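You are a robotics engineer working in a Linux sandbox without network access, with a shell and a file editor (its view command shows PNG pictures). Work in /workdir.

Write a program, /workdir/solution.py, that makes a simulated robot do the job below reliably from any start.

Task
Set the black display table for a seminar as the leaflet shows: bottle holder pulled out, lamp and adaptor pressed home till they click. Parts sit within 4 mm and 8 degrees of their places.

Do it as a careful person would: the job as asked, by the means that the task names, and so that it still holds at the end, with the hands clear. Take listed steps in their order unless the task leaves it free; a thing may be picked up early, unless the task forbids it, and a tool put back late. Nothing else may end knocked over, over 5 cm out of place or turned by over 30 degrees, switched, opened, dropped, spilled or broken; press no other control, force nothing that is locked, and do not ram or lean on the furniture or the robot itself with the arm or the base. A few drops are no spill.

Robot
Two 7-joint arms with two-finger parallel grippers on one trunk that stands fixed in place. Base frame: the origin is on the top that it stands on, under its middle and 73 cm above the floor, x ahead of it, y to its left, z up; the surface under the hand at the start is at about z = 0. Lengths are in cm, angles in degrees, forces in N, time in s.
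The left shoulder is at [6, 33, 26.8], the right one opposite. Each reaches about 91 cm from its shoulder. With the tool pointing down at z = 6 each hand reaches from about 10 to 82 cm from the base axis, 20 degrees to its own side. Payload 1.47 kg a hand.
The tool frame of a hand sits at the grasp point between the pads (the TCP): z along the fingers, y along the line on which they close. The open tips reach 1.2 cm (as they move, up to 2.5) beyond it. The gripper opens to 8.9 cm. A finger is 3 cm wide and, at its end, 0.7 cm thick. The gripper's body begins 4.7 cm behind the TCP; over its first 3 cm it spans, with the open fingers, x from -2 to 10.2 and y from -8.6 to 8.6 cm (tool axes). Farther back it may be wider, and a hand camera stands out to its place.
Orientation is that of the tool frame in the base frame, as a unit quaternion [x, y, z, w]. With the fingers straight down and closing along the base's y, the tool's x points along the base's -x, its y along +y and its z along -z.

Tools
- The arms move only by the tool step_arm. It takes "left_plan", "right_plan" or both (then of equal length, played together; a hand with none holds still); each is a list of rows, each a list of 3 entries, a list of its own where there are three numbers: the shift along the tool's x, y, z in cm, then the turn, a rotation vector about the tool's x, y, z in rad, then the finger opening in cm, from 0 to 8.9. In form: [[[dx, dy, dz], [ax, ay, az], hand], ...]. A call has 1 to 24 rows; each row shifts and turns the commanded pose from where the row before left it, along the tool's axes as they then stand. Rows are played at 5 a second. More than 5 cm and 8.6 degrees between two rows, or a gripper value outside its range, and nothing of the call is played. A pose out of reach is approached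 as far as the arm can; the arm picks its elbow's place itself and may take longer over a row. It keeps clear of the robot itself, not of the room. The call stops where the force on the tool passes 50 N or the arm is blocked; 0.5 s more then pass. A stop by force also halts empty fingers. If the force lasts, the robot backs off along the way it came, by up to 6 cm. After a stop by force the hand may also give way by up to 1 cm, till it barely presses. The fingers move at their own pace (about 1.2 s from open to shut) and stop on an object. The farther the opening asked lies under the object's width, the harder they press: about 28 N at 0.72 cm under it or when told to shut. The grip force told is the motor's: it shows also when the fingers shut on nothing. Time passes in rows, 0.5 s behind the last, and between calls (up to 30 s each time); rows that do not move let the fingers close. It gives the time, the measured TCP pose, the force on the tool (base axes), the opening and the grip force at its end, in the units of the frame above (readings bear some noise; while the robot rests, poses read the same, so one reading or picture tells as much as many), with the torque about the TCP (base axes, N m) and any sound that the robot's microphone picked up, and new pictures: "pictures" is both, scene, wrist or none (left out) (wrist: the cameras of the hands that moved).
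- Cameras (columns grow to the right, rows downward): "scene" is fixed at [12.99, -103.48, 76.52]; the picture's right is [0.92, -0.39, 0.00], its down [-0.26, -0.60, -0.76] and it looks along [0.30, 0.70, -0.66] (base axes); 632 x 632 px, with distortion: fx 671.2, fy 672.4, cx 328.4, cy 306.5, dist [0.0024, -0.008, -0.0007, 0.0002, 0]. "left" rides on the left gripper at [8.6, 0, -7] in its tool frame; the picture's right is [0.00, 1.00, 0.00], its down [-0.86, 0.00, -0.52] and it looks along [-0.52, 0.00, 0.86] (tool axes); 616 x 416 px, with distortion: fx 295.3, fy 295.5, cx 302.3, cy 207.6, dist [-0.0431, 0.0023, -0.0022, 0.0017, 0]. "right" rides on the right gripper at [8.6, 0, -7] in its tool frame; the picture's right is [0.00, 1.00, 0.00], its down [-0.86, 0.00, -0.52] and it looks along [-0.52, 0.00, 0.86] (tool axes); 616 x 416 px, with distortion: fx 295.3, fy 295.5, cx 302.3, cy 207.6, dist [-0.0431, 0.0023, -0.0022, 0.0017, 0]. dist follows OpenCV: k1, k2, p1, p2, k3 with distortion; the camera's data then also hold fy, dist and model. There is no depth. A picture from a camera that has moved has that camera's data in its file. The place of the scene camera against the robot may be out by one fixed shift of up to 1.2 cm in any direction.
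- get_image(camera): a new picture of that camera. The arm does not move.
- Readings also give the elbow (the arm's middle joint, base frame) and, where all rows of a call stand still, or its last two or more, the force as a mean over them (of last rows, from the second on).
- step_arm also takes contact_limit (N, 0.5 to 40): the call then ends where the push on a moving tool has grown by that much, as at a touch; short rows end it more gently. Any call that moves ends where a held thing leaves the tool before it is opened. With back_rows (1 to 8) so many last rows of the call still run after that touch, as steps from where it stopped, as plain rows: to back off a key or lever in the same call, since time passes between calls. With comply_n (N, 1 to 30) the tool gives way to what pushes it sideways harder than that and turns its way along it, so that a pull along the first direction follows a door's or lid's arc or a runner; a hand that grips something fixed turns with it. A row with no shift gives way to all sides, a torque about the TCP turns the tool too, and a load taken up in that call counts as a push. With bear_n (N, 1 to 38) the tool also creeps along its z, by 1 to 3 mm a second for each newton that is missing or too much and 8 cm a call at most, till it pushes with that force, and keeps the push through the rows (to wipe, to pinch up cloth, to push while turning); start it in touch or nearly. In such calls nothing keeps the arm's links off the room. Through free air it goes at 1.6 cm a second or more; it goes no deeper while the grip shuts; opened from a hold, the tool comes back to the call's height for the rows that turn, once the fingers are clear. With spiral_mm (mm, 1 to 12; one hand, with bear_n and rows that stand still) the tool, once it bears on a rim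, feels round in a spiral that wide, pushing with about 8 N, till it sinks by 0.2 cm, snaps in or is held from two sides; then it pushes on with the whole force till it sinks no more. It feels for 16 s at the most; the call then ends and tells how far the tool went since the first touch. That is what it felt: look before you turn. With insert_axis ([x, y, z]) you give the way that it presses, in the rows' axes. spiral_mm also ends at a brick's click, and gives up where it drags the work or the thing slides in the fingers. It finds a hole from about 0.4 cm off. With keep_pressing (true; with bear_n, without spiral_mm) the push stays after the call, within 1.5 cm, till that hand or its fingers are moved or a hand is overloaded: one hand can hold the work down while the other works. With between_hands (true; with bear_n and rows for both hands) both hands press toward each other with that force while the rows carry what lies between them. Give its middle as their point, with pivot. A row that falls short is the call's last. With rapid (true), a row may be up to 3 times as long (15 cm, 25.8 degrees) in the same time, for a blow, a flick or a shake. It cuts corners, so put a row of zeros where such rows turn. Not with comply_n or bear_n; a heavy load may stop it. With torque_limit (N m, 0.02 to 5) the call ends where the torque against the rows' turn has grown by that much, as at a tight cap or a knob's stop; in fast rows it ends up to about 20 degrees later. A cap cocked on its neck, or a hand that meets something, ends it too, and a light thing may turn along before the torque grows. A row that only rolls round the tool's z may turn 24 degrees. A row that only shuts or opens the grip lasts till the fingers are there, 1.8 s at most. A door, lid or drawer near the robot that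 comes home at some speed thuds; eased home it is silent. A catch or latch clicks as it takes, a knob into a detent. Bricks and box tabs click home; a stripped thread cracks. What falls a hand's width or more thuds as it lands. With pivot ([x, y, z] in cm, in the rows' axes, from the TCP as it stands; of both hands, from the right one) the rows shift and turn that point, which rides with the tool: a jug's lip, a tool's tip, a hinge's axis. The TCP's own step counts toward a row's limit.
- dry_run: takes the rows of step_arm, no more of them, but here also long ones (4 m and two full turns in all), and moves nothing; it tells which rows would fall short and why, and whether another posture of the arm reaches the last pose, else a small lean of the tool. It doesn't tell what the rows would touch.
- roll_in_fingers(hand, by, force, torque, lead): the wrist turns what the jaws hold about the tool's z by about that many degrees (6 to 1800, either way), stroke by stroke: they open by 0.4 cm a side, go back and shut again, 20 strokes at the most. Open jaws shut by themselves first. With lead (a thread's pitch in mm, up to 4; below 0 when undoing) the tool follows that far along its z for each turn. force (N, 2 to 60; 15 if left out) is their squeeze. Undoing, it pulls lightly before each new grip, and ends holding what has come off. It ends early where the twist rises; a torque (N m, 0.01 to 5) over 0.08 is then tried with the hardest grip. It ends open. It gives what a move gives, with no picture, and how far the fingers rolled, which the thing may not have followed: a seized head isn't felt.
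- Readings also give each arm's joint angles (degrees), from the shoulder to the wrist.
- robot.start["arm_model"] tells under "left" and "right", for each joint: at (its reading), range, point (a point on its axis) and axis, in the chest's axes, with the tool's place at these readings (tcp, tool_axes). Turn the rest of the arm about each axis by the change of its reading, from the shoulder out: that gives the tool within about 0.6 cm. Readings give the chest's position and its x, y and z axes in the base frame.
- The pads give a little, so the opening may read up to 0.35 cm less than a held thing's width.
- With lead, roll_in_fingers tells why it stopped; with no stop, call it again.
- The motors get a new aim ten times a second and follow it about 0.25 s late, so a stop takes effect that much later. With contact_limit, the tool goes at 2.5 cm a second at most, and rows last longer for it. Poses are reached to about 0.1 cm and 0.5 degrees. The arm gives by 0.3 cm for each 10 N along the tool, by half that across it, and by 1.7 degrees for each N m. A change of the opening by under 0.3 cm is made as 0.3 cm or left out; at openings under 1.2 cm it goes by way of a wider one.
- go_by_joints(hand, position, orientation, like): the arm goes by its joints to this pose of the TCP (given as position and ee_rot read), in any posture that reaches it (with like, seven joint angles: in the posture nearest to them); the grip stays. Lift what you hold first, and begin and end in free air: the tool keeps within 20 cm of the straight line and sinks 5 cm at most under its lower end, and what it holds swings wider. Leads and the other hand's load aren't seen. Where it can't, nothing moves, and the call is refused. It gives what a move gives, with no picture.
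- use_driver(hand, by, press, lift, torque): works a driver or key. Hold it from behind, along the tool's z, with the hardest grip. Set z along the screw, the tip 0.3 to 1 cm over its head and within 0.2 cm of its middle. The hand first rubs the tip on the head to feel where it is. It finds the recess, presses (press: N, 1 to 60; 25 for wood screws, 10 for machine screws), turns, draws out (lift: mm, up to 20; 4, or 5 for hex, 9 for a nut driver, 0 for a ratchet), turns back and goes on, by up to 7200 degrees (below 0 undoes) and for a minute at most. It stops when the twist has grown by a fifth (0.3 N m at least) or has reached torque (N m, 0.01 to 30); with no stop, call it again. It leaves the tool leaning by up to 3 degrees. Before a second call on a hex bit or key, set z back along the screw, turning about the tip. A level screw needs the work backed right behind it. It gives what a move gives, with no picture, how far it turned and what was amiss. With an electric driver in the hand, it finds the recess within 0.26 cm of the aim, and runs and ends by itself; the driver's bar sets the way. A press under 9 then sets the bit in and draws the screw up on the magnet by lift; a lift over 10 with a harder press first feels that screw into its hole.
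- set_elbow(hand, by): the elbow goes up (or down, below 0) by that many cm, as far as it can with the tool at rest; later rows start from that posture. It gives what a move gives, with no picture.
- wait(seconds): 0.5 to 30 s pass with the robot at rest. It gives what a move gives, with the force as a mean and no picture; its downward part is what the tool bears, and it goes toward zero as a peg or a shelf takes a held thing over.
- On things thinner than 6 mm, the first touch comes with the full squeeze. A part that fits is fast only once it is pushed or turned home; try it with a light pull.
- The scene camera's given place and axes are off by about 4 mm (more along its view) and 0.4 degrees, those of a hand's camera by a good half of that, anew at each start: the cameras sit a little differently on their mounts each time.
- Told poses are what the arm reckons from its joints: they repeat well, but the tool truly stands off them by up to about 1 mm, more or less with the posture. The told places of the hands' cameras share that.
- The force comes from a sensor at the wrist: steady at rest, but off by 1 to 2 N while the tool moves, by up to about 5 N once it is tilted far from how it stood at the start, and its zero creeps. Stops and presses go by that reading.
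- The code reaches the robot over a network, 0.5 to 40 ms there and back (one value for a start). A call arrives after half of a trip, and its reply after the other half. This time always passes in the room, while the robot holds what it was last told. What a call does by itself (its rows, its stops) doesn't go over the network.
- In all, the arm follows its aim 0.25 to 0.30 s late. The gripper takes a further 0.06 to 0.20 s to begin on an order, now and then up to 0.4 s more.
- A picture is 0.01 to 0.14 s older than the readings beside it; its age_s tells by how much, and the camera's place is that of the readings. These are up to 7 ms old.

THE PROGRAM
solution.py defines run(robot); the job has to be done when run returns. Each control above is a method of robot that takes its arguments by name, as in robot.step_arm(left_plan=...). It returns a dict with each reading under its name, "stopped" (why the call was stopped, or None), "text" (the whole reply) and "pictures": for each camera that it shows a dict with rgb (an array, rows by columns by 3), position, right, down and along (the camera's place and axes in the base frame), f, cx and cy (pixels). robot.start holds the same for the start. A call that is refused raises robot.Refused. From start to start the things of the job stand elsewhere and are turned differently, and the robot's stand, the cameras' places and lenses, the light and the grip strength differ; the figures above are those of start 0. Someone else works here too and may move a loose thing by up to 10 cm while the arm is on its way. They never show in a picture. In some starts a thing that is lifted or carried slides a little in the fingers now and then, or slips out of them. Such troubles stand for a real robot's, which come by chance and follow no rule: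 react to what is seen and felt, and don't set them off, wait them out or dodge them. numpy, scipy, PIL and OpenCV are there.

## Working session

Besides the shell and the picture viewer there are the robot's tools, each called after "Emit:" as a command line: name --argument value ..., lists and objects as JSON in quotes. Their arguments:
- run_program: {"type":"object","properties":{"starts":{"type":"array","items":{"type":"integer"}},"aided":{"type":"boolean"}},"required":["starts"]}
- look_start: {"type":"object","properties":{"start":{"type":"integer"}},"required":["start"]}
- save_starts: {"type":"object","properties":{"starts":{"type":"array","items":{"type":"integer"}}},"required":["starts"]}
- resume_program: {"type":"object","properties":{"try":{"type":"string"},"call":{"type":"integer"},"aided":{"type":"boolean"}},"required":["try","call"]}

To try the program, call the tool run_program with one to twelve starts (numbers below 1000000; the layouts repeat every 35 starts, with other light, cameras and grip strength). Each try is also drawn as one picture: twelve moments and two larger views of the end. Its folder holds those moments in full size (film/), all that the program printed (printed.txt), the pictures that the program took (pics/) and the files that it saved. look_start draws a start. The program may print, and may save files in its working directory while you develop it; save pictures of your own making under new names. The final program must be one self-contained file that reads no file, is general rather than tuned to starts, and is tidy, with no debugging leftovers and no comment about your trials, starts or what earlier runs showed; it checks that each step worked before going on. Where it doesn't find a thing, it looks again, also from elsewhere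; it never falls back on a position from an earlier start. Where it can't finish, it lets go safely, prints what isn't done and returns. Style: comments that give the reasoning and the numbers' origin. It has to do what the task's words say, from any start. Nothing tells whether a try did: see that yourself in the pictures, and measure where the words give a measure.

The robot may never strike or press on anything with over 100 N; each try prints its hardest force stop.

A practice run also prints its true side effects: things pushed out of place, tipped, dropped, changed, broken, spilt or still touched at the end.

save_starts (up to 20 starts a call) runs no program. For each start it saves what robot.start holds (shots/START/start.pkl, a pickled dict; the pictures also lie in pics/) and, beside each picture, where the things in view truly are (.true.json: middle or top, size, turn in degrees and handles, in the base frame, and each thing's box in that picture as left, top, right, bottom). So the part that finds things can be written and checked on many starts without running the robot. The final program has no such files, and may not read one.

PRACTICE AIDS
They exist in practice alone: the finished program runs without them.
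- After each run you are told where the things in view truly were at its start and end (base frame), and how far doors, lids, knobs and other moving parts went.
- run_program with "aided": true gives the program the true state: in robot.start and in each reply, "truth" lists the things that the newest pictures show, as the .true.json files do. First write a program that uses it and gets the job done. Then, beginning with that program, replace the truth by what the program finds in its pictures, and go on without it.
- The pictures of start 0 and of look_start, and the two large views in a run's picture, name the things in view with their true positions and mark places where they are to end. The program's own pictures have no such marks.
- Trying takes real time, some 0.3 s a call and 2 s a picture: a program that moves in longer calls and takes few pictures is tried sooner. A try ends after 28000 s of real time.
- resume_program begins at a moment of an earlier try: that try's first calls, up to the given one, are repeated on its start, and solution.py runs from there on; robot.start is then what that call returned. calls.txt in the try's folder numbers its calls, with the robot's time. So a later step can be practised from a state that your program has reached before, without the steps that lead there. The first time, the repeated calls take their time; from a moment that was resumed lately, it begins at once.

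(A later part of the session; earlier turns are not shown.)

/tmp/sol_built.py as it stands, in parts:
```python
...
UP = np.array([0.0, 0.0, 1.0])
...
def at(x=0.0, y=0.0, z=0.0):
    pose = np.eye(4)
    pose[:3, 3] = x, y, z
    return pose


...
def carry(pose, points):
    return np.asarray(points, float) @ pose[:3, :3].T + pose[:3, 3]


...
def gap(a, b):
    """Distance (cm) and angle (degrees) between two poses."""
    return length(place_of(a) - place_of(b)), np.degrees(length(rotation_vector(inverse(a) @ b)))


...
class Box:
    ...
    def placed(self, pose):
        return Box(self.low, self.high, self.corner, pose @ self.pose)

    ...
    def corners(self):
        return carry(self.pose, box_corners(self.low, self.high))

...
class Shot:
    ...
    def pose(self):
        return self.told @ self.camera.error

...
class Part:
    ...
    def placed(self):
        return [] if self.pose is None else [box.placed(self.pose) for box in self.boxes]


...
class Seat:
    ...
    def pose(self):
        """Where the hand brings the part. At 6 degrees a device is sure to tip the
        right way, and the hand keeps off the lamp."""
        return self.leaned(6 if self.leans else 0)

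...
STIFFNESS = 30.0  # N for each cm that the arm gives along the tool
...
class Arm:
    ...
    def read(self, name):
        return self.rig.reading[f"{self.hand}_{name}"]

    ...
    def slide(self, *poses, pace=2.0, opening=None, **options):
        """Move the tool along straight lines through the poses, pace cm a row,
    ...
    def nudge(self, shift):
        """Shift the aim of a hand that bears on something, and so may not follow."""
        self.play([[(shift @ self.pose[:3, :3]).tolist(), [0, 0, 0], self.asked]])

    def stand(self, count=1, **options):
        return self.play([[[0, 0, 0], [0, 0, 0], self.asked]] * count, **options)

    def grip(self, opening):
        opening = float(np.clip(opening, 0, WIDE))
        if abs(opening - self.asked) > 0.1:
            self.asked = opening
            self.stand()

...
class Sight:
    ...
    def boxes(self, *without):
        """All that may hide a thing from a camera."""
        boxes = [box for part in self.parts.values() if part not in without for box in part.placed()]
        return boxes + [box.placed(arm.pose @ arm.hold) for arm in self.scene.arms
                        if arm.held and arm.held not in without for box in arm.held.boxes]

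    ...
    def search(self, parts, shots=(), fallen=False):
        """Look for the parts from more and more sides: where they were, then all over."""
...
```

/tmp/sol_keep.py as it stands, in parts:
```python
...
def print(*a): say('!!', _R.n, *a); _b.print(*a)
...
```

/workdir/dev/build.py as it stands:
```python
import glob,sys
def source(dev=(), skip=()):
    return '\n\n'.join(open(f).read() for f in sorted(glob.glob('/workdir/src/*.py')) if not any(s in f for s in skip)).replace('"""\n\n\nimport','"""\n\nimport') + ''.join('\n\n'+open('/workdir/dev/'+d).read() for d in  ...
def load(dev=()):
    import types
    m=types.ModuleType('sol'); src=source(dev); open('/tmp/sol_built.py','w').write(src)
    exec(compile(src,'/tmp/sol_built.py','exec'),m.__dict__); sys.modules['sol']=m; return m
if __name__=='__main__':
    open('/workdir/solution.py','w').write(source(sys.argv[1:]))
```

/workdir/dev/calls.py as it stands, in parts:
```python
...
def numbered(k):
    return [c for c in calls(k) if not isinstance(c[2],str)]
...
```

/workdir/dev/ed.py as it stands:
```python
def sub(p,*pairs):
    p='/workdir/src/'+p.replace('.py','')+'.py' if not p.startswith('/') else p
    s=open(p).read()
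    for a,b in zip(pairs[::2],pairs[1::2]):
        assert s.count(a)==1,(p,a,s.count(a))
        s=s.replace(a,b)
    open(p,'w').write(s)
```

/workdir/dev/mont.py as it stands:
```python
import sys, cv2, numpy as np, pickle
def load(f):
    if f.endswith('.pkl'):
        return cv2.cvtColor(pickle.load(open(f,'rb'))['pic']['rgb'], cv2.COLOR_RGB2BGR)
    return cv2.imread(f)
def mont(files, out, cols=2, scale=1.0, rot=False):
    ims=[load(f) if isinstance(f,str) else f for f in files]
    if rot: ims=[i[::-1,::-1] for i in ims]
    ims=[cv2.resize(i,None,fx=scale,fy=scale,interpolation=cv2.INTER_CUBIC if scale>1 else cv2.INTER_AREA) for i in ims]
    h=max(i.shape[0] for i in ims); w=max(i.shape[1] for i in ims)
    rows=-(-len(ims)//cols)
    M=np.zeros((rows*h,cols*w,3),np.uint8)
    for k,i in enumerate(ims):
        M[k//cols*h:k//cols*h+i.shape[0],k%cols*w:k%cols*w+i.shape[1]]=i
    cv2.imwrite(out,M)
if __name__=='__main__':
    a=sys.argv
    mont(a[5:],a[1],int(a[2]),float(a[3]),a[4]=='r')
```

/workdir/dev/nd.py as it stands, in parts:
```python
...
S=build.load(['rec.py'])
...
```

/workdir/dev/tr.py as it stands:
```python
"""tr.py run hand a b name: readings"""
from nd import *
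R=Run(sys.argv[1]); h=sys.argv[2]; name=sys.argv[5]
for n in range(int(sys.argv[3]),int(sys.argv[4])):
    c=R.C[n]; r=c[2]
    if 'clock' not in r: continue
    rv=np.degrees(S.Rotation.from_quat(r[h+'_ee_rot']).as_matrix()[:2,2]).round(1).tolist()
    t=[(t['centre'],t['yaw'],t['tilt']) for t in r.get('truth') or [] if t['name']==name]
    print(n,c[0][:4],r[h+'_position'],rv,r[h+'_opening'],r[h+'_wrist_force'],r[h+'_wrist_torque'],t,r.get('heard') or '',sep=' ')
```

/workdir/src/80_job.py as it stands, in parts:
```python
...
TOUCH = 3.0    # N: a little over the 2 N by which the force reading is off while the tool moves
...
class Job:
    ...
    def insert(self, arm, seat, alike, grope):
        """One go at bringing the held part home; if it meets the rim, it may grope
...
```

```bash
cd /workdir/dev; export OMP_NUM_THREADS=1 OPENBLAS_NUM_THREADS=1; for s in 359 403; do awk '/^== lamp head/{f=1} /^== pull/{f=0} f' ../runs/033_start$s/log.txt | cut -c1-130 | tail -15; done; python3 tr.py 033_start359 right 251 278 'lamp head' | cut -c1-140;  sed -i "s/t\['yaw'\],t\['tilt'\]/t.get('yaw'),t.get('tilt')/" tr.py; python3 tr.py 033_start419 left 324 330 'display table bottle holder'
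```

```text
== lamp head 234 356.2 cpu 36.12
  plan lamp head right 5.97 width 2.6 tilt 30.0
  239 check lamp head True 0.82/126 err [-0.2, 0.05, -0.0] yaw -0.4 tilt 0
  242 check lamp head True 0.83/97 err [-0.2, 0.06, -0.0] yaw -0.2 tilt 0
  247 rest 0.70/63 moved [-0.0, -0.04, -0.0] ang 0.0 err [0.17, 0.06, 0.1] yaw 0.3 tilt 0
  252 hand 0.45/53 0.69 moved [-0.22, -0.02, 0.14] ang 1.92 err [-0.07, 0.05, 0.2] yaw -0.0 tilt 0
      shift [0.01, 0.06, 0.0] 1.00/23
  255 hand 0.64/67 0.66 moved [0.0, 0.0, 0.0] ang 0.0 err [-0.11, 0.01, 0.27] yaw 0.0 tilt 2
      shift [0.03, 0.01, 0.0] 1.00/20
   # 257 step_arm 387.3 stopped in row 7 (right hand): TOUCH
  259 hand 0.58/67 0.67 moved [0.3, 0.0, -0.51] ang 1.08 err [0.12, 0.01, -0.29] yaw 0.1 tilt 2
   # 260 step_arm 390.0 stopped in row 5 (right hand): TOUCH
   # 267 step_arm 395.3 heard: snap
  274 insert True off [0.09, -0.0, 0.13]
  278 confirm lamp head True 0.97/82 off 0.13 0.7 err [-0.06, 0.02, 0.21] yaw 0.4 tilt 2
  337 confirm lamp head True 0.00/0 off 0.15 0.2 err [0.04, -0.06, 0.0] yaw 0.2 tilt 0
  plan lamp head right 0.5 width 2.6 tilt 0.0
  340 check lamp head True 0.99/106 err [0.04, -0.06, 0.0] yaw 0.2 tilt 0
  343 check lamp head True 0.89/98 err [0.04, -0.06, 0.0] yaw 0.2 tilt 0
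  348 rest 0.88/58 moved [0.0, -0.01, -0.0] ang 0.0 err [-0.04, -0.09, 0.0] yaw 0.2 tilt 0
  354 hand 0.89/59 0.87 moved [0.0, 0.0, 0.0] ang 0.0 err [-0.06, -0.03, -0.19] yaw -0.2 tilt 2
      shift [-0.01, 0.02, -0.0] 1.00/61
  357 hand 0.85/59 0.88 moved [0.0, 0.0, 0.0] ang 0.0 err [-0.06, -0.01, -0.26] yaw -0.2 tilt 2
      shift [-0.0, 0.04, -0.0] 1.00/67
   # 359 step_arm 537.0 stopped in row 5 (right hand): TOUCH
  361 hand 0.82/58 0.88 moved [0.0, 0.0, 0.0] ang 0.0 err [-0.12, 0.01, -0.2] yaw 0.1 tilt 2
   # 362 step_arm 539.6 stopped in row 5 (right hand): TOUCH
   # 369 step_arm 545.1 heard: snap
  376 insert True off [-0.06, 0.03, 0.0]
  380 confirm lamp head True 1.00/85 off 0.13 2.1 err [0.01, 0.09, 0.24] yaw -0.1 tilt 2
251 wait [39.5, -47.76, 28.55] [-0.1, -28.7] 2.59 [1.2, 0.3, 1.1] [0.07, 0.12, -0.09] [([39.6, -43.5, 26.2], -90.0, 0)] 
253 step [39.45, -47.68, 25.91] [0.2, -30.1] 2.59 [1.9, 0.1, 1.2] [0.11, 0.2, -0.14] [([39.5, -43.5, 23.5], -90.0, 2)] 
254 wait [39.43, -47.69, 25.89] [0.2, -30.1] 2.59 [1.7, 0.2, 1.1] [0.08, 0.18, -0.13] [([39.5, -43.5, 23.5], -90.0, 2)] 
256 step [39.45, -47.8, 25.29] [0.1, -30.5] 2.59 [1.6, 0.3, 1.2] [0.09, 0.17, -0.12] [([39.5, -43.7, 22.8], -90.0, 2)] 
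257 step [39.54, -47.8, 24.31] [-0.0, -30.2] 2.59 [4.2, -0.1, 1.7] [0.06, 0.06, -0.07] [([39.6, -43.7, 21.9], -90.0, 2)] 
258 wait [39.55, -47.8, 24.31] [-0.1, -30.2] 2.59 [4.4, 0.1, 1.9] [0.04, 0.09, -0.1] [([39.6, -43.7, 21.9], -90.0, 2)] 
260 step [39.52, -47.8, 23.95] [0.3, -30.5] 2.59 [5.7, -0.1, -1.1] [0.05, -0.01, -0.04] [([39.6, -43.7, 21.5], -90.0, 2)] 
261 step [39.52, -47.79, 23.94] [0.3, -30.6] 2.59 [5.2, 0.4, 2.7] [0.01, 0.01, -0.06] [([39.6, -43.7, 21.5], -90.0, 2)] 
262 step [39.55, -47.76, 23.91] [0.1, -30.8] 2.59 [3.7, 0.0, 5.5] [-0.02, 0.1, -0.1] [([39.6, -43.6, 21.4], -90.0, 2)] 
263 step [39.54, -47.75, 23.82] [0.1, -30.9] 2.59 [2.8, 0.2, 7.2] [-0.08, 0.13, -0.12] [([39.6, -43.6, 21.3], -90.0, 3)] 
264 step [39.56, -47.76, 23.74] [0.1, -30.9] 2.59 [1.4, 0.2, 10.6] [-0.12, 0.18, -0.13] [([39.7, -43.6, 21.2], -90.0, 3)] 
265 step [39.55, -47.75, 23.69] [0.3, -31.0] 2.59 [1.5, 0.2, 12.7] [-0.13, 0.16, -0.13] [([39.7, -43.6, 21.2], -90.0, 3)] 
266 step [39.59, -47.74, 23.61] [0.2, -31.0] 2.59 [0.2, -0.1, 15.6] [-0.15, 0.22, -0.16] [([39.7, -43.6, 21.1], -90.0, 3)] 
267 step [39.56, -47.75, 23.26] [0.2, -31.0] 2.59 [1.5, -0.3, 12.6] [-0.13, 0.17, -0.13] [([39.7, -43.6, 20.7], -90.0, 3)] snap
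268 step [39.59, -47.76, 23.26] [0.2, -31.0] 2.59 [-1.4, -0.1, 16.5] [-0.12, 0.27, -0.18] [([39.7, -43.7, 20.7], -91.0, 3)] 
269 step [39.59, -47.76, 23.25] [0.2, -31.1] 2.59 [-1.5, 0.2, 19.5] [-0.18, 0.28, -0.2] [([39.7, -43.7, 20.7], -91.0, 3)] 
270 step [39.59, -47.75, 23.24] [0.2, -31.2] 2.59 [-3.2, 0.4, 23.4] [-0.23, 0.32, -0.22] [([39.7, -43.7, 20.7], -91.0, 3)] 
271 step [39.57, -47.75, 23.25] [0.2, -31.0] 2.59 [0.7, 0.2, 14.2] [-0.13, 0.19, -0.13] [([39.7, -43.7, 20.7], -90.0, 3)] 
272 step [39.54, -47.77, 23.26] [0.3, -30.8] 2.59 [4.5, -0.6, 6.3] [-0.02, 0.09, -0.08] [([39.6, -43.7, 20.8], -90.0, 3)] 
273 step [39.53, -47.78, 23.26] [0.3, -30.7] 2.59 [6.2, -0.6, 4.2] [0.01, 0.04, -0.05] [([39.6, -43.7, 20.8], -90.0, 2)] 
274 step [39.54, -47.78, 23.27] [0.2, -30.7] 2.59 [4.8, -0.1, 3.0] [0.02, 0.07, -0.07] [([39.6, -43.7, 20.8], -90.0, 2)] 
275 step [39.44, -47.8, 23.13] [-0.2, -30.7] 3.85 [1.7, 0.1, 1.4] [0.1, 0.17, -0.13] [([39.7, -43.7, 20.8], -91.0, 2)] 
276 step [39.57, -47.78, 32.28] [0.2, -30.7] 3.85 [1.7, 0.2, 1.6] [0.12, 0.17, -0.14] [([39.7, -43.7, 20.8], -91.0, 2)] 
277 wait [39.56, -47.79, 32.24] [0.1, -30.7] 3.85 [1.6, 0.0, 1.9] [0.16, 0.16, -0.13] [([39.7, -43.7, 20.8], -91.0, 2)] 
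324 go_b [28.33, -3.68, 17.0] [-15.0, 0.1] 3.19 [0.4, -0.7, 0.8] [0.09, 0.01, -0.04] [([35.5, -3.6, 5.0], None, None)] 
325 wait [28.31, -3.64, 17.0] [-14.9, 0.0] 3.19 [0.1, -0.4, 1.0] [0.06, -0.02, -0.02] [([35.5, -3.6, 5.0], None, None)] 
327 step [28.36, -3.66, 11.0] [-14.9, 0.0] 3.19 [0.2, -0.1, 0.5] [0.01, 0.01, -0.03] [([35.5, -3.6, 5.0], None, None)] 
328 step [28.39, -3.59, 8.12] [-14.9, 0.2] 3.19 [0.2, 0.0, 1.0] [-0.01, -0.02, -0.01] [([35.5, -3.6, 5.0], None, None)] 
329 step [28.41, -3.69, 16.04] [-14.9, 0.2] 3.19 [0.5, -0.3, 1.1] [0.04, 0.02, -0.02] [([35.5, -3.6, 5.0], None, None)] 
```

```bash
cd /workdir; grep -h JUDGE runs/0[23]*/log.txt | grep -oE "head \[[^;]*" | sed -E 's/head \[([^,]*),([^,]*),([^]]*)\] y(-?[0-9]+) t([0-9]+)/z\3 t\5/' | sort | uniq -c; grep -h JUDGE runs/0[23]*/log.txt | grep -oE "tabl \[[^;]*" | sed -E 's/tabl \[([^,]*),([^,]*),([^]]*)\].*/y\2/' | sort | uniq -c | tr '\n' ' '; python3 - <<'E'
import json,glob
j=json.load(open(glob.glob('/workdir/start0/pics/000_scene*.json')[0])); print(list(j) if isinstance(j,dict) else j[:2])
E
ls start0/pics
```

```text
      4 z1.0 t0
      3 z1.0 t180
      3 z1.3 t90
      1 z20.7 t6
     11 z20.8 t2
      3 z20.8 t3
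     19 z20.9 t1
      5 z20.9 t2
     10 z21.0 t0
      4 z21.0 t1
      1 z21.1 t4
      1 z8.0 t0
      1 z8.0 t180
      1 y-1.1       2 y-1.2       7 y-1.3      14 y-1.4      22 y-1.5       9 y-1.6       2 y-1.7       1 y-1.8       1 y-23.0       1 y-28.4       1 y-30.6       1 y-31.4       1 y-31.8       1 y-32.8       1 y-33.6       1 y3.0 ['position', 'right', 'down', 'along', 'f', 'cx', 'cy', 'fy', 'dist', 'model', 'age_s']
000_left.json
000_left.png
000_right.json
000_right.png
000_scene.json
000_scene.png
```

```bash
cd /workdir/dev; export OMP_NUM_THREADS=1 OPENBLAS_NUM_THREADS=1; cat > sag.py <<'E'
from nd import *
import re
for d in sorted(glob.glob('/workdir/runs/'+sys.argv[1])):
    try: log=open(d+'/log.txt').read()
    except: continue
    if 'JUDGE' not in log: continue
    C=numbered(d); part=None; res=None
    for l in log.split('\n'):
        if l.startswith('== '): part=' '.join(w for w in l.split()[1:3] if not w[0].isdigit())
        if part!='lamp head': continue
        m=re.match(r'\s+plan lamp head (\w+) .*tilt ([\d.]+)',l)
        if m: hand,tilt=m[1],float(m[2]); sp=None
        m=re.match(r'\s+(\d+) hand .* ang ([\d.]+)',l)
        if m: last=int(m[1])
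        m=re.match(r'\s+# (\d+) .*first touch',l)
        if m: sp=int(m[1])
        m=re.match(r'\s+(\d+) insert True',l)
        if m: res=(hand,tilt,sp,last,int(m[1]))
    if not res: continue
    hand,tilt,sp,last,n=res
    def tr(n): t=[t for t in C[n][2].get('truth') or [] if t['name']=='lamp head']; return t and t[0]['tilt']
    rot=lambda n:S.Rotation.from_quat(C[n][2][hand+'_ee_rot'])
    k=max(k for k in range(last) if C[k][0]=='wait')
    dr=np.degrees((rot(n)*rot(k).inv()).as_rotvec())
    print(d[-12:],'%2.0f'%tilt,'S' if sp else '-','before',tr(k),'toolturn',dr.round(1),re.search(r'head \[[^,]*,[^,]*,([^\]]*)\] y\S+ t(\d+)',log.split('JUDGE')[1]).groups())
E
python3 sag.py '03[23]_*'; python3 sag.py '027_*'
```

```text
032_start351 30 - before 0 toolturn [-0.7  0.5 -0. ] ('20.9', '1')
032_start353 45 - before 0 toolturn [-0.2 -0.4 -0.3] ('21.0', '0')
032_start358  0 S before 0 toolturn [ 0.5  2.1 -1.8] ('20.7', '6')
032_start359 30 S before 1 toolturn [-1.5 -1.3 -1.2] ('20.8', '2')
032_start361 15 S before 1 toolturn [-0.2 -0.4  0.4] ('20.9', '1')
032_start362 30 S before 0 toolturn [-0.4 -1.1  0.5] ('21.0', '1')
032_start364 15 S before 2 toolturn [0.2 0.5 0.5] ('20.9', '1')
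032_start369  0 S before 0 toolturn [-2.3 -1.1 -0.5] ('20.9', '2')
032_start371  0 S before 0 toolturn [-0.6 -0.1  0.2] ('21.0', '0')
032_start374 15 S before 70 toolturn [-0.2 -0.5  0.1] ('1.0', '0')
032_start377 15 S before 0 toolturn [-1.9 -1.5  0.2] ('20.8', '2')
032_start382 30 S before 1 toolturn [-0.4 -0.3 -0. ] ('20.9', '1')
033_start358  0 S before 1 toolturn [-1.8 -1.   0.1] ('20.9', '1')
033_start359 30 - before 2 toolturn [-0.5 -0.4 -0.1] ('20.8', '2')
033_start361 15 S before 1 toolturn [-1.4 -1.2 -1. ] ('20.8', '2')
033_start362 30 - before 0 toolturn [-0.3 -0.4 -0.4] ('21.0', '0')
033_start374 15 S before 0 toolturn [-2.3 -1.  -1. ] ('20.8', '2')
033_start400 45 - before 0 toolturn [ 0.1 -0.1  0.7] ('21.0', '0')
033_start403  0 - before 2 toolturn [0.1 0.2 0.1] ('20.8', '2')
033_start405  0 S before 0 toolturn [-0.9 -1.7 -0.8] ('20.9', '1')
033_start411 15 S before 1 toolturn [-2.1 -1.8 -1. ] ('20.9', '2')
033_start417 30 S before 0 toolturn [-1.2 -0.3 -0.6] ('20.9', '1')
033_start419 30 - before 0 toolturn [-0.1 -0.3  0.3] ('21.0', '0')
033_start424 15 - before 0 toolturn [-0.5  0.1  0.6] ('21.0', '0')
027_start315  0 S before 1 toolturn [-1.2 -1.4 -0.3] ('20.9', '2')
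027_start316 30 S before 1 toolturn [-2.  -2.3 -0.7] ('20.8', '3')
027_start317 15 S before 1 toolturn [-1.1 -0.2 -0.6] ('20.9', '1')
027_start318 45 - before 1 toolturn [ 0.  -0.2  0.5] ('20.9', '1')
027_start325 15 S before 1 toolturn [-1.8 -0.7 -0.6] ('20.8', '2')
027_start328 15 - before 1 toolturn [-0.  -0.2 -0.1] ('20.9', '1')
027_start332  0 S before 1 toolturn [0. 0. 0.] ('20.8', '3')
027_start335  0 S before 1 toolturn [ 0.7 -1.2 -0. ] ('21.0', '0')
027_start336  0 S before 1 toolturn [ 0.4 -0.6  0. ] ('20.9', '1')
027_start342 15 S before 0 toolturn [ 0.8 -1.1  0.7] ('21.0', '0')
```

```bash
cd /workdir/dev; cat > /tmp/e2.py <<'E'
import sys; sys.path.insert(0,'/workdir/dev')
from ed import sub
sub('80_job','''            arm.stand(2, bear_n=8, spiral_mm=5, insert_axis=(-arm.pose[2, :3]).tolist())
''','''            self.grope(arm, seat)
''',
'''    @staticmethod
    def ease(arm, free):''','''    @staticmethod
    def grope(arm, seat):
        """Feel round for the hole. That leaves the hand up to 3 degrees aslant, and a push fit
        stays as it is pressed in; so there the hand is righted about the part's foot."""
        upright = arm.pose
        arm.stand(2, bear_n=8, spiral_mm=5, insert_axis=(-upright[2, :3]).tolist())
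        if seat.clicks:
            foot = (upright[2, 3] - seat.part.boxes[0].placed(upright @ arm.hold).corners[:, 2].min()) * -upright[2, :3]
            arm.slide(at(*carry(arm.pose, foot) - carry(upright, foot)) @ upright, pace=0.2)

    @staticmethod
    def ease(arm, free):''',
'''        if not seat.depth:
            # Till the surface bears the part's weight, 3 N at the most, it may follow a finger aside.
            arm.nudge(-4.5 / STIFFNESS * UP)
        part, arm.held = arm.held, None
''','''        part, arm.held = arm.held, None
        if part.name == "bottle" and not seat.depth:
            # Till the surface bears the bottle's 3 N, it may follow a finger aside.
            arm.nudge(-4.5 / STIFFNESS * UP)
''',
'''        over = arm.pose
        if arm.slide(part.pose @ grip.tool, pace=0.4, contact_limit=TOUCH + 1):
''','''        over, grasp = arm.pose, part.pose @ grip.tool
        if arm.slide(grasp, pace=0.4, contact_limit=TOUCH + 1) and gap(arm.pose, grasp)[0] > 0.25:
''')
sub('40_parts','''        0.7 mm to spare.''','''        1 mm to spare.''','< 0.33','< 0.3')
E
python3 /tmp/e2.py; cd ..; python3 dev/build.py rec.py spy.py; sed -n '/def insert/,/def release/p' src/80_job.py
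```

```text
    def insert(self, arm, seat, alike, grope):
        """One go at bringing the held part home; if it meets the rim, it may grope
        round for the hole. Gives whether it got there."""
        def lower(rise, pace, force):
            arm.slide(at(*shift) @ raised(seat.pose, rise) @ alike @ inverse(arm.hold), pace=pace, contact_limit=force)
            self.still_held(arm)

        def short():
            return (arm.pose @ arm.hold)[2, 3] - seat.pose[2, 3]

        self.still_held(arm)
        for rise in (1.0, 0.4):
            shift = self.sight.aim(arm, seat)
            lower(seat.depth + rise, 0.4, TOUCH + 1)
        free, clicks = arm.force, self.rig.clicks
        lower(-0.5, 0.25, TOUCH)
        if short() > 0.3 and not seat.ledge:
            # It may be home all the same, having slid down in the fingers.
            self.sight.in_hand(arm, arm.look())
        touched = short()
        if touched > 0.3:
            lower(-0.5, 0.2, 2 * TOUCH)
        # A push fit that gave way between the two touches is in its hole, and groping would cock it.
        entry = 0.25 if seat.clicks and short() < touched - 0.25 else 0.6
        if grope and seat.depth and short() > seat.depth - entry:
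            self.grope(arm, seat)
        # A push fit is pressed 6 N harder each time, till it has clicked and bears 20 N.
        for _ in range(20 if seat.clicks and short() < seat.depth - 0.25 else 0):
            if short() > -OVERRUN and (arm.force - free)[2] < (20 if self.rig.clicks > clicks else PUSH):
                arm.nudge(-6 / STIFFNESS * UP)
        shortfall = short()
        self.ease(arm, free)
        seat.clicked = self.rig.clicks > clicks
        if shortfall < -OVERRUN and not seat.clicked:
            raise Trouble(f"the {seat.part.name} went past its place, or gave way in the fingers")
        # On a bare surface, a part that hangs askew touches early and then settles by itself.
        return seat.clicked if seat.clicks else shortfall < (0.3 if seat.depth else 1.2)

    @staticmethod
    def grope(arm, seat):
        """Feel round for the hole. That leaves the hand up to 3 degrees aslant, and a push fit
        stays as it is pressed in; so there the hand is righted about the part's foot."""
        upright = arm.pose
        arm.stand(2, bear_n=8, spiral_mm=5, insert_axis=(-upright[2, :3]).tolist())
        if seat.clicks:
            foot = (upright[2, 3] - seat.part.boxes[0].placed(upright @ arm.hold).corners[:, 2].min()) * -upright[2, :3]
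            arm.slide(at(*carry(arm.pose, foot) - carry(upright, foot)) @ upright, pace=0.2)

    @staticmethod
    def ease(arm, free):
        """Take the push off, so that the hand does not lunge when the fingers open.
        Sideways the arm is twice as stiff."""
        for _ in range(7):
            push = arm.force - free
            if push[2] > 2 or length(push[:2]) > 4:
                arm.nudge(np.clip(push * [0.5, 0.5, 1] - UP, -15, 15) / STIFFNESS)

    def release(self, arm, seat):
```

Emit:
run_program --starts '[425,426,427,428,430,432,434,436,441,443,450,452]' --aided true

```text
start 425: the program ran to its end; ended at 722 s after 495 calls; force stops 0; side effects: none; picture: runs/034_start425/film.png
truly, at the start (base frame, cm): small bottle middle [23.2, 7.8, 8.3], turned 103.0 degrees; display tablet middle [33.5, -34.4, 8.1], turned -8.0 degrees; phone middle [32.8, -39.1, 8.2], turned -8.0 degrees; board marker middle [48.8, 37.6, 7.1], turned -122.0 degrees; board marker middle [45.7, 32.5, 7.1], turned -122.0 degrees; pen block middle [11.5, 20.7, 2.2], turned 16.0 degrees; lamp post middle [53.4, 27.5, 9.7], turned -122.0 degrees; lamp head middle [20.0, -17.4, 1.0], turned -170.0 degrees; display table bottle holder middle [35.5, 16.4, 5.0], slid to 0.0 (shut 0.0, open 8.6); leaflet middle [58.4, -1.3, 20.0], turned -91.0 degrees; marker board middle [51.2, 32.4, 1.8], turned -122.0 degrees; adaptor rest middle [23.9, -7.6, 1.3], turned -90.0 degrees; model table middle [27.1, 48.5, 2.7], turned -90.0 degrees; device block middle [33.1, -36.8, 1.5], turned -98.0 degrees
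truly, at the end (base frame, cm): small bottle middle [25.3, 16.4, 9.5], turned 14.0 degrees; display tablet middle [28.9, -3.5, 11.2], turned 90.0 degrees; phone middle [29.1, -20.5, 11.5], turned 90.0 degrees; board marker middle [39.7, 6.5, 11.4], turned -90.0 degrees; board marker middle [39.6, 3.2, 11.4], turned -29.0 degrees; pen block middle [39.6, 4.9, 6.9], turned -90.0 degrees; lamp post middle [39.6, -24.3, 12.7], turned -180.0 degrees; lamp head middle [39.6, -18.7, 21.0], turned -90.0 degrees; mains adaptor middle [40.1, -12.2, 8.3], turned -90.0 degrees
truly, parts that move: display table bottle holder slides from 0 (shut) to 86 (open) mm: 0 at the start, 0 to 86 on the way, 86 at the end

start 426: the program ran to its end; ended at 779 s after 526 calls; force stops 0; side effects: none; picture: runs/034_start426/film.png
truly, at the start (base frame, cm): small bottle middle [25.7, 9.1, 8.3], turned -46.0 degrees; display tablet middle [28.0, -35.2, 8.1], turned 6.0 degrees; phone middle [28.4, -39.9, 8.2], turned 6.0 degrees; board marker middle [45.3, 39.5, 7.1], turned -82.0 degrees; board marker middle [46.2, 33.5, 7.1], turned -82.0 degrees; lamp post middle [55.3, 34.6, 9.7], turned -82.0 degrees; lamp head middle [13.5, -17.7, 1.0], turned -65.0 degrees; leaflet middle [55.1, -3.6, 20.0], turned -82.0 degrees; marker board middle [50.4, 37.0, 1.8], turned -82.0 degrees; adaptor rest middle [23.9, -7.6, 1.3], turned -90.0 degrees; model star base middle [44.1, 56.9, 2.2], turned -90.0 degrees; model table middle [27.1, 48.5, 2.7], turned -90.0 degrees; device block middle [28.2, -37.6, 1.5], turned -84.0 degrees; model table rest middle [27.4, 53.2, 1.4], turned -90.0 degrees
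truly, at the end (base frame, cm): small bottle middle [25.6, 16.4, 9.5], turned 62.0 degrees; display tablet middle [28.9, -3.5, 11.2], turned 90.0 degrees; phone middle [29.1, -20.4, 11.5], turned 90.0 degrees; board marker middle [39.6, 6.6, 11.4], turned -50.0 degrees; board marker middle [39.6, 3.3, 11.4], turned 8.0 degrees; pen block middle [39.6, 4.9, 6.9], turned 90.0 degrees; lamp post middle [39.6, -24.3, 12.7], turned -90.0 degrees; lamp head middle [39.6, -18.7, 21.0], turned -90.0 degrees; mains adaptor middle [40.1, -12.0, 8.3], turned -90.0 degrees
truly, parts that move: display table bottle holder slides from 0 (shut) to 86 (open) mm: 0 at the start, 0 to 86 on the way, 86 at the end

start 427: the program ran to its end; ended at 807 s after 509 calls; force stops 0; side effects: none; picture: runs/034_start427/film.png
truly, at the start (base frame, cm): small bottle middle [24.7, 17.6, 8.3], turned -48.0 degrees; display tablet middle [33.3, -31.1, 8.1], turned -25.0 degrees; phone middle [31.3, -35.4, 8.2], turned -25.0 degrees; board marker middle [40.7, 33.6, 7.1], turned -61.0 degrees; board marker middle [43.6, 28.3, 7.1], turned -61.0 degrees; pen block middle [17.2, 5.3, 2.2], turned -85.0 degrees; lamp post middle [51.8, 32.6, 9.7], turned -61.0 degrees; lamp head middle [14.5, -18.9, 1.0], turned -69.0 degrees; mains adaptor middle [16.5, 15.7, 3.0], turned 122.0 degrees; leaflet middle [55.8, 0.3, 20.0], turned -88.0 degrees; adaptor rest middle [23.9, -7.6, 1.3], turned -90.0 degrees; display table bottle holder middle [35.5, 16.4, 5.0], slid to -0.0 (shut 0.0, open 8.6); device block middle [32.3, -33.3, 1.5], turned -115.0 degrees; marker board middle [46.4, 33.1, 1.8], turned -61.0 degrees; model table middle [27.1, 48.5, 2.7], turned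 -90.0 degrees
truly, at the end (base frame, cm): small bottle middle [25.4, 16.4, 9.5], turned -55.0 degrees; display tablet middle [28.9, -3.5, 11.2], turned 90.0 degrees; phone middle [29.1, -20.5, 11.5], turned 90.0 degrees; board marker middle [39.6, 6.7, 11.4], turned 180.0 degrees; board marker middle [39.6, 3.3, 11.4], turned 32.0 degrees; pen block middle [39.6, 5.0, 6.9], turned 90.0 degrees; lamp post middle [39.6, -24.3, 12.7], turned -90.0 degrees; lamp head middle [39.6, -18.7, 21.0], turned -90.0 degrees; mains adaptor middle [40.1, -12.0, 8.3], turned 90.0 degrees
truly, parts that move: display table bottle holder slides from 0 (shut) to 86 (open) mm: -0 at the start, -0 to 86 on the way, 86 at the end

start 428: the program ran to its end; ended at 970 s after 603 calls; force stops 0; side effects: none; picture: runs/034_start428/film.png
truly, at the start (base frame, cm): small bottle middle [20.6, 14.1, 8.3], turned -21.0 degrees; display tablet middle [28.2, -30.3, 8.1], turned 1.0 degrees; phone middle [28.3, -35.0, 8.2], turned 1.0 degrees; board marker middle [35.4, 42.5, 7.1], turned -89.0 degrees; board marker middle [35.5, 36.5, 7.1], turned -89.0 degrees; pen block middle [7.5, -8.5, 2.2], turned 28.0 degrees; lamp post middle [44.7, 36.4, 9.7], turned -89.0 degrees; lamp head middle [17.4, -20.0, 1.0], turned 144.0 degrees; mains adaptor middle [28.0, 34.8, 3.0], turned 108.0 degrees; leaflet middle [51.7, -1.5, 20.0], turned -92.0 degrees; marker board middle [40.2, 39.3, 1.8], turned -89.0 degrees; display table bottle holder middle [30.5, 21.4, 5.0], slid to 0.0 (shut 0.0, open 8.6); model table middle [22.2, 53.4, 2.7], turned -90.0 degrees; model star base middle [39.2, 61.9, 2.2], turned -90.0 degrees; model table rest middle [22.4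, 58.1, 1.4], turned -90.0 degrees; adaptor rest middle [18.9, -2.6, 1.3], turned -90.0 degrees
truly, at the end (base frame, cm): small bottle middle [20.4, 21.4, 9.5], turned 5.0 degrees; display tablet middle [23.9, 1.5, 11.2], turned 90.0 degrees; phone middle [24.1, -15.4, 11.5], turned 90.0 degrees; board marker middle [34.7, 11.5, 11.4], turned -68.0 degrees; board marker middle [34.7, 8.2, 11.4], turned 11.0 degrees; pen block middle [34.6, 9.9, 6.9], turned -90.0 degrees; lamp post middle [34.6, -19.3, 12.7], turned -90.0 degrees; lamp head middle [34.6, -13.7, 20.8], turned -90.0 degrees; mains adaptor middle [35.1, -7.0, 8.3], turned 90.0 degrees
truly, parts that move: display table bottle holder slides from 0 (shut) to 86 (open) mm: 0 at the start, 0 to 86 on the way, 86 at the end
Trouble: the lamp head is no longer where it was
Trouble: the left arm did not arrive: stopped (left hand): the held thing left the tool; the commanded pose is now the measured one

start 430: the program ran to its end; ended at 812 s after 541 calls; force stops 0; side effects: none; picture: runs/034_start430/film.png
truly, at the start (base frame, cm): small bottle middle [25.2, 35.0, 8.3], turned -2.0 degrees; display tablet middle [34.9, -30.6, 8.1], turned -7.0 degrees; phone middle [34.3, -35.3, 8.2], turned -7.0 degrees; board marker middle [32.2, 34.3, 7.1], turned -90.0 degrees; board marker middle [32.2, 28.3, 7.1], turned -90.0 degrees; pen block middle [9.9, 12.5, 2.2], turned -6.0 degrees; lamp post middle [41.4, 28.1, 9.7], turned -90.0 degrees; lamp head middle [23.2, -19.2, 1.0], turned -28.0 degrees; mains adaptor middle [26.5, 19.2, 3.0], turned -56.0 degrees; leaflet middle [55.7, 0.4, 20.0], turned -84.0 degrees; model table middle [27.1, 48.5, 2.7], turned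 -90.0 degrees; model star base middle [44.1, 56.9, 2.2], turned -90.0 degrees; marker board middle [36.9, 31.1, 1.8], turned -90.0 degrees; model bottle middle [31.8, 61.4, 3.5], turned -90.0 degrees; model table rest middle [27.4, 53.2, 1.4], turned -90.0 degrees; display table bottle holder middle [35.5, 16.4, 5.0], slid to 0.0 (shut 0.0, open 8.6)
truly, at the end (base frame, cm): small bottle middle [25.5, 16.2, 9.5], turned -119.0 degrees; display tablet middle [28.9, -3.4, 11.2], turned 90.0 degrees; phone middle [29.1, -20.5, 11.5], turned 90.0 degrees; board marker middle [39.6, 6.6, 11.4], turned -172.0 degrees; board marker middle [39.6, 3.4, 11.4], turned -1.0 degrees; pen block middle [39.6, 5.0, 6.9], turned 90.0 degrees; lamp post middle [39.6, -24.3, 12.7], turned -90.0 degrees; lamp head middle [39.6, -18.7, 21.0], turned -90.0 degrees; mains adaptor middle [40.1, -12.0, 8.3], turned -90.0 degrees
truly, parts that move: display table bottle holder slides from 0 (shut) to 86 (open) mm: 0 at the start, 0 to 86 on the way, 86 at the end

start 432: the program ran to its end; ended at 882 s after 608 calls; force stops 0; side effects: none; picture: runs/034_start432/film.png
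truly, at the start (base frame, cm): small bottle middle [23.8, -17.4, 8.3], turned -75.0 degrees; display tablet middle [41.2, -53.8, 8.1], turned 17.0 degrees; phone middle [42.6, -58.3, 8.2], turned 17.0 degrees; board marker middle [47.8, 20.5, 7.1], turned -112.0 degrees; board marker middle [45.6, 14.9, 7.1], turned -112.0 degrees; lamp post middle [54.0, 11.3, 9.7], turned -112.0 degrees; lamp head middle [15.8, -43.5, 1.0], turned 25.0 degrees; mains adaptor middle [15.5, -5.8, 3.0], turned -168.0 degrees; castor body middle [32.4, -77.3, 2.8], turned -90.0 degrees; grey castor wheel middle [18.3, -71.8, 0.9], turned -90.0 degrees; display table bottle holder middle [35.5, -3.6, 5.0], slid to 0.0 (shut 0.0, open 8.6); body rest middle [33.0, -77.2, 1.5], turned -90.0 degrees; grey castor wheel middle [18.3, -80.2, 0.9], turned -90.0 degrees; castor stem middle [18.3, -87.5, 2.8], turned -90.0 degrees; device block middle [41.9, -56.1, 1.5], turned -73.0 degrees; leaflet middle [56.4, -19.5, 20.0], turned -84.0 degrees
truly, at the end (base frame, cm): small bottle middle [25.4, -3.6, 9.5], turned -99.0 degrees; display tablet middle [28.9, -23.6, 11.2], turned 90.0 degrees; phone middle [29.1, -40.4, 11.5], turned 90.0 degrees; board marker middle [39.5, -13.6, 11.4], turned 162.0 degrees; board marker middle [39.5, -16.8, 11.4], turned -21.0 degrees; pen block middle [39.6, -15.1, 6.9], turned 90.0 degrees; lamp post middle [39.6, -44.3, 12.7], turned 90.0 degrees; lamp head middle [39.6, -38.7, 21.0], turned -90.0 degrees; mains adaptor middle [40.1, -32.0, 8.3], turned -90.0 degrees
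truly, parts that move: display table bottle holder slides from 0 (shut) to 86 (open) mm: 0 at the start, 0 to 86 on the way, 86 at the end
Trouble: the lamp head is no longer where it was
Trouble: the lamp head did not go home

start 434: the program ran to its end; ended at 937 s after 631 calls; force stops 0; side effects: none; picture: runs/034_start434/film.png
truly, at the start (base frame, cm): small bottle middle [19.5, 33.3, 8.3], turned 152.0 degrees; display tablet middle [29.8, -33.2, 8.1], turned 8.0 degrees; phone middle [30.4, -37.9, 8.2], turned 8.0 degrees; board marker middle [43.4, 39.2, 7.1], turned -79.0 degrees; board marker middle [44.6, 33.3, 7.1], turned -79.0 degrees; pen block middle [21.6, 5.7, 2.2], turned -113.0 degrees; lamp post middle [53.6, 34.9, 9.7], turned -79.0 degrees; lamp head middle [19.5, -25.1, 1.0], turned -9.0 degrees; mains adaptor middle [18.0, -18.3, 3.0], turned 31.0 degrees; leaflet middle [57.3, -2.7, 20.0], turned -92.0 degrees; display table bottle holder middle [35.5, 16.4, 5.0], slid to 0.0 (shut 0.0, open 8.6); adaptor rest middle [23.9, -7.6, 1.3], turned -90.0 degrees; marker board middle [48.7, 37.0, 1.8], turned -79.0 degrees; model table middle [27.2, 48.4, 2.7], turned -90.0 degrees; device block middle [30.1, -35.7, 1.5], turned -82.0 degrees
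truly, at the end (base frame, cm): small bottle middle [25.5, 16.5, 9.5], turned 152.0 degrees; display tablet middle [28.9, -3.4, 11.2], turned 90.0 degrees; phone middle [29.1, -20.5, 11.5], turned 90.0 degrees; board marker middle [39.7, 6.5, 11.4], turned 135.0 degrees; board marker middle [39.7, 3.2, 11.4], turned 10.0 degrees; pen block middle [39.6, 4.9, 6.9], turned -90.0 degrees; lamp post middle [39.6, -24.3, 12.7], turned -90.0 degrees; lamp head middle [39.6, -18.7, 21.0], turned -90.0 degrees; mains adaptor middle [40.1, -12.0, 8.3], turned 90.0 degrees
truly, parts that move: display table bottle holder slides from 0 (shut) to 86 (open) mm: 0 at the start, 0 to 86 on the way, 86 at the end
Trouble: the left arm did not arrive: stopped (left hand): the held thing left the tool; the commanded pose is now the measured one
Trouble: the adaptor is no longer where it was

start 436: the program ran to its end; ended at 698 s after 480 calls; force stops 0; side effects: none; picture: runs/034_start436/film.png
truly, at the start (base frame, cm): small bottle middle [24.6, 23.7, 8.3], turned -109.0 degrees; display tablet middle [39.2, -31.6, 8.1], turned -9.0 degrees; phone middle [38.5, -36.3, 8.2], turned -9.0 degrees; board marker middle [43.4, 41.7, 7.1], turned -102.0 degrees; board marker middle [42.2, 35.8, 7.1], turned -102.0 degrees; pen block middle [26.1, 0.3, 2.2], turned -144.0 degrees; lamp post middle [51.1, 33.7, 9.7], turned -102.0 degrees; lamp head middle [14.4, -9.8, 1.0], turned -81.0 degrees; mains adaptor middle [17.1, 4.8, 3.0], turned 150.0 degrees; leaflet middle [57.1, -6.4, 20.0], turned -92.0 degrees; display table bottle holder middle [35.5, 16.4, 5.0], slid to 0.0 (shut 0.0, open 8.6); marker board middle [47.3, 37.5, 1.8], turned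 -102.0 degrees; model table middle [27.1, 48.5, 2.7], turned -90.0 degrees; model table rest middle [27.4, 53.2, 1.4], turned -90.0 degrees; model star base middle [44.1, 56.9, 2.2], turned -90.0 degrees; adaptor rest middle [23.9, -7.6, 1.3], turned -90.0 degrees
truly, at the end (base frame, cm): small bottle middle [25.5, 16.2, 9.5], turned 18.0 degrees; display tablet middle [28.9, -3.5, 11.2], turned 90.0 degrees; phone middle [29.1, -20.5, 11.5], turned 90.0 degrees; board marker middle [39.6, 6.7, 11.4], turned 109.0 degrees; board marker middle [39.6, 3.3, 11.4], turned -12.0 degrees; pen block middle [39.6, 5.0, 6.9], turned -90.0 degrees; lamp post middle [39.6, -24.3, 12.7], turned 0.0 degrees; lamp head middle [39.6, -18.7, 21.0], turned -90.0 degrees; mains adaptor middle [40.1, -12.2, 8.3], turned 90.0 degrees
truly, parts that move: display table bottle holder slides from 0 (shut) to 86 (open) mm: 0 at the start, 0 to 86 on the way, 86 at the end

start 441: the program ran to its end; ended at 749 s after 504 calls; force stops 0; side effects: none; picture: runs/034_start441/film.png
truly, at the start (base frame, cm): small bottle middle [13.6, 11.8, 8.3], turned 77.0 degrees; display tablet middle [37.6, -47.2, 8.1], turned -5.0 degrees; phone middle [37.2, -51.9, 8.2], turned -5.0 degrees; board marker middle [40.1, 19.8, 7.1], turned -83.0 degrees; board marker middle [40.9, 13.9, 7.1], turned -83.0 degrees; pen block middle [24.5, 12.8, 2.2], turned 104.0 degrees; lamp post middle [50.0, 14.9, 9.7], turned -83.0 degrees; lamp head middle [16.5, -34.8, 1.0], turned 96.0 degrees; mains adaptor middle [21.1, -12.1, 3.0], turned 145.0 degrees; leaflet middle [51.9, -13.2, 20.0], turned -90.0 degrees; display table bottle holder middle [30.5, 1.4, 5.0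], slid to 0.0 (shut 0.0, open 8.6); marker board middle [45.2, 17.3, 1.8], turned -83.0 degrees; adaptor rest middle [18.9, -22.6, 1.3], turned -90.0 degrees; device block middle [37.4, -49.6, 1.5], turned -95.0 degrees; model table middle [22.2, 33.5, 2.7], turned -90.0 degrees
truly, at the end (base frame, cm): small bottle middle [20.4, 1.5, 9.5], turned 56.0 degrees; display tablet middle [23.9, -18.5, 11.2], turned 90.0 degrees; phone middle [24.1, -35.4, 11.5], turned 90.0 degrees; board marker middle [34.6, -8.5, 11.4], turned -171.0 degrees; board marker middle [34.6, -11.7, 11.4], turned 0.0 degrees; pen block middle [34.6, -10.1, 6.9], turned -90.0 degrees; lamp post middle [34.6, -39.3, 12.7], turned 0.0 degrees; lamp head middle [34.7, -33.7, 20.8], turned -90.0 degrees; mains adaptor middle [35.1, -27.2, 8.3], turned -90.0 degrees
truly, parts that move: display table bottle holder slides from 0 (shut) to 86 (open) mm: 0 at the start, 0 to 86 on the way, 86 at the end
solution.py:2444: RuntimeWarning: invalid value encountered in arccos
  _wrap(Job, 'close_in', None, lambda s, plan, part: say('  plan', part.name, plan.arm.hand, plan.cost, 'width', plan.grip.width, 'tilt', np.degrees(np.arccos(-(part.pose @ plan.grip.tool)[2, 2]))))

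start 443: the program ran to its end; ended at 633 s after 427 calls; force stops 0; side effects: none; picture: runs/034_start443/film.png
truly, at the start (base frame, cm): small bottle middle [55.0, 14.3, 8.3], turned 137.0 degrees; display tablet middle [25.0, -55.4, 8.1], turned 0.0 degrees; phone middle [25.0, -60.2, 8.2], turned 0.0 degrees; board marker middle [34.7, 13.3, 7.1], turned -78.0 degrees; board marker middle [35.9, 7.4, 7.1], turned -78.0 degrees; pen block middle [9.9, -5.4, 2.2], turned -28.0 degrees; lamp post middle [44.9, 9.1, 9.7], turned -78.0 degrees; lamp head middle [17.8, -39.0, 1.0], turned 55.0 degrees; mains adaptor middle [25.2, -20.5, 3.0], turned 158.0 degrees; display table bottle holder middle [35.5, -3.6, 5.0], slid to 0.0 (shut 0.0, open 8.6); grey castor wheel middle [18.3, -71.8, 0.9], turned -90.0 degrees; leaflet middle [56.7, -22.9, 20.0], turned -90.0 degrees; grey castor wheel middle [18.3, -80.2, 0.9], turned -90.0 degrees; castor stem middle [18.3, -87.5, 2.8], turned -90.0 degrees; marker board middle [39.9, 11.1, 1.8], turned -78.0 degrees; castor body middle [32.5, -77.2, 2.8], turned -90.0 degrees
truly, at the end (base frame, cm): small bottle middle [25.5, -3.8, 9.5], turned 138.0 degrees; display tablet middle [28.9, -23.5, 11.3], turned 90.0 degrees; phone middle [29.1, -40.4, 11.5], turned 90.0 degrees; board marker middle [39.5, -13.5, 11.4], turned -169.0 degrees; board marker middle [39.6, -16.7, 11.4], turned 13.0 degrees; pen block middle [39.6, -15.1, 6.9], turned -90.0 degrees; lamp post middle [39.6, -44.3, 12.7], turned 90.0 degrees; lamp head middle [39.6, -38.7, 21.0], turned -89.0 degrees; mains adaptor middle [40.1, -32.2, 8.3], turned 90.0 degrees
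truly, parts that move: display table bottle holder slides from 0 (shut) to 86 (open) mm: 0 at the start, 0 to 86 on the way, 86 at the end

start 450: the program ran to its end; ended at 730 s after 494 calls; force stops 0; side effects: none; picture: runs/034_start450/film.png
truly, at the start (base frame, cm): small bottle middle [15.1, -2.1, 8.3], turned 43.0 degrees; display tablet middle [40.2, -34.9, 8.1], turned -2.0 degrees; phone middle [40.0, -39.6, 8.2], turned -2.0 degrees; board marker middle [39.1, 34.8, 7.1], turned -53.0 degrees; board marker middle [42.7, 30.0, 7.1], turned -53.0 degrees; pen block middle [20.4, 28.9, 2.2], turned 87.0 degrees; lamp post middle [50.2, 35.3, 9.7], turned -53.0 degrees; lamp head middle [12.7, -16.1, 1.0], turned 62.0 degrees; mains adaptor middle [25.6, 13.3, 3.0], turned 74.0 degrees; display table bottle holder middle [35.5, 16.4, 5.0], slid to 0.0 (shut 0.0, open 8.6); leaflet middle [58.2, -1.4, 20.0], turned -90.0 degrees; marker board middle [44.8, 35.0, 1.8], turned -53.0 degrees; adaptor rest middle [23.9, -7.6, 1.3], turned -90.0 degrees; model table middle [27.1, 48.5, 2.7], turned -90.0 degrees; device block middle [40.1, -37.3, 1.5], turned -92.0 degrees; model table rest middle [27.4, 53.2, 1.4], turned -90.0 degrees
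truly, at the end (base frame, cm): small bottle middle [25.7, 16.4, 9.5], turned -52.0 degrees; display tablet middle [28.9, -3.5, 11.2], turned 90.0 degrees; phone middle [29.1, -20.5, 11.5], turned 90.0 degrees; board marker middle [39.6, 6.5, 11.4], turned -19.0 degrees; board marker middle [39.7, 3.3, 11.4], turned 33.0 degrees; pen block middle [39.6, 4.9, 6.9], turned -90.0 degrees; lamp post middle [39.6, -24.3, 12.7], turned 0.0 degrees; lamp head middle [39.6, -18.7, 21.0], turned -90.0 degrees; mains adaptor middle [40.1, -12.1, 8.3], turned 90.0 degrees
truly, parts that move: display table bottle holder slides from 0 (shut) to 86 (open) mm: 0 at the start, 0 to 86 on the way, 86 at the end

start 452: the program ran to its end; ended at 929 s after 609 calls; force stops 0; side effects: none; picture: runs/034_start452/film.png
truly, at the start (base frame, cm): small bottle middle [11.7, -8.8, 8.3], turned 30.0 degrees; display tablet middle [32.0, -62.6, 8.1], turned 9.0 degrees; phone middle [32.7, -67.3, 8.2], turned 9.0 degrees; board marker middle [43.6, 5.6, 7.1], turned -105.0 degrees; board marker middle [42.0, -0.2, 7.1], turned -105.0 degrees; pen block middle [25.3, -51.2, 2.2], turned 78.0 degrees; lamp post middle [50.8, -2.8, 9.7], turned -105.0 degrees; lamp head middle [11.0, -52.3, 1.0], turned 122.0 degrees; mains adaptor middle [24.7, -24.5, 1.5], turned -148.0 degrees; display table bottle holder middle [35.5, -13.6, 5.0], slid to 0.0 (shut 0.0, open 8.6); marker board middle [47.3, 1.3, 1.8], turned -105.0 degrees; leaflet middle [56.8, -32.3, 20.0], turned -89.0 degrees; grey castor wheel middle [18.3, -81.8, 0.9], turned -90.0 degrees; model table middle [27.2, 18.4, 2.7], turned -90.0 degrees; grey castor wheel middle [18.3, -90.2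, 0.9], turned -90.0 degrees; castor stem middle [18.3, -97.5, 2.8], turned -90.0 degrees
truly, at the end (base frame, cm): small bottle middle [25.5, -13.7, 9.5], turned 9.0 degrees; display tablet middle [28.9, -33.5, 11.2], turned 90.0 degrees; phone middle [29.1, -50.4, 11.5], turned 90.0 degrees; board marker middle [39.6, -23.6, 11.4], turned -15.0 degrees; board marker middle [39.6, -26.8, 11.4], turned -14.0 degrees; pen block middle [39.6, -25.1, 6.9], turned 90.0 degrees; lamp post middle [39.6, -54.3, 12.7], turned -90.0 degrees; lamp head middle [39.5, -48.7, 20.9], turned -89.0 degrees; mains adaptor middle [40.1, -42.1, 8.3], turned -90.0 degrees
truly, parts that move: display table bottle holder slides from 0 (shut) to 86 (open) mm: 0 at the start, 0 to 86 on the way, 86 at the end
Trouble: the adaptor did not stay where it was put
Trouble: the adaptor did not stay where it was put
Trouble: the adaptor did not stay where it was put
```

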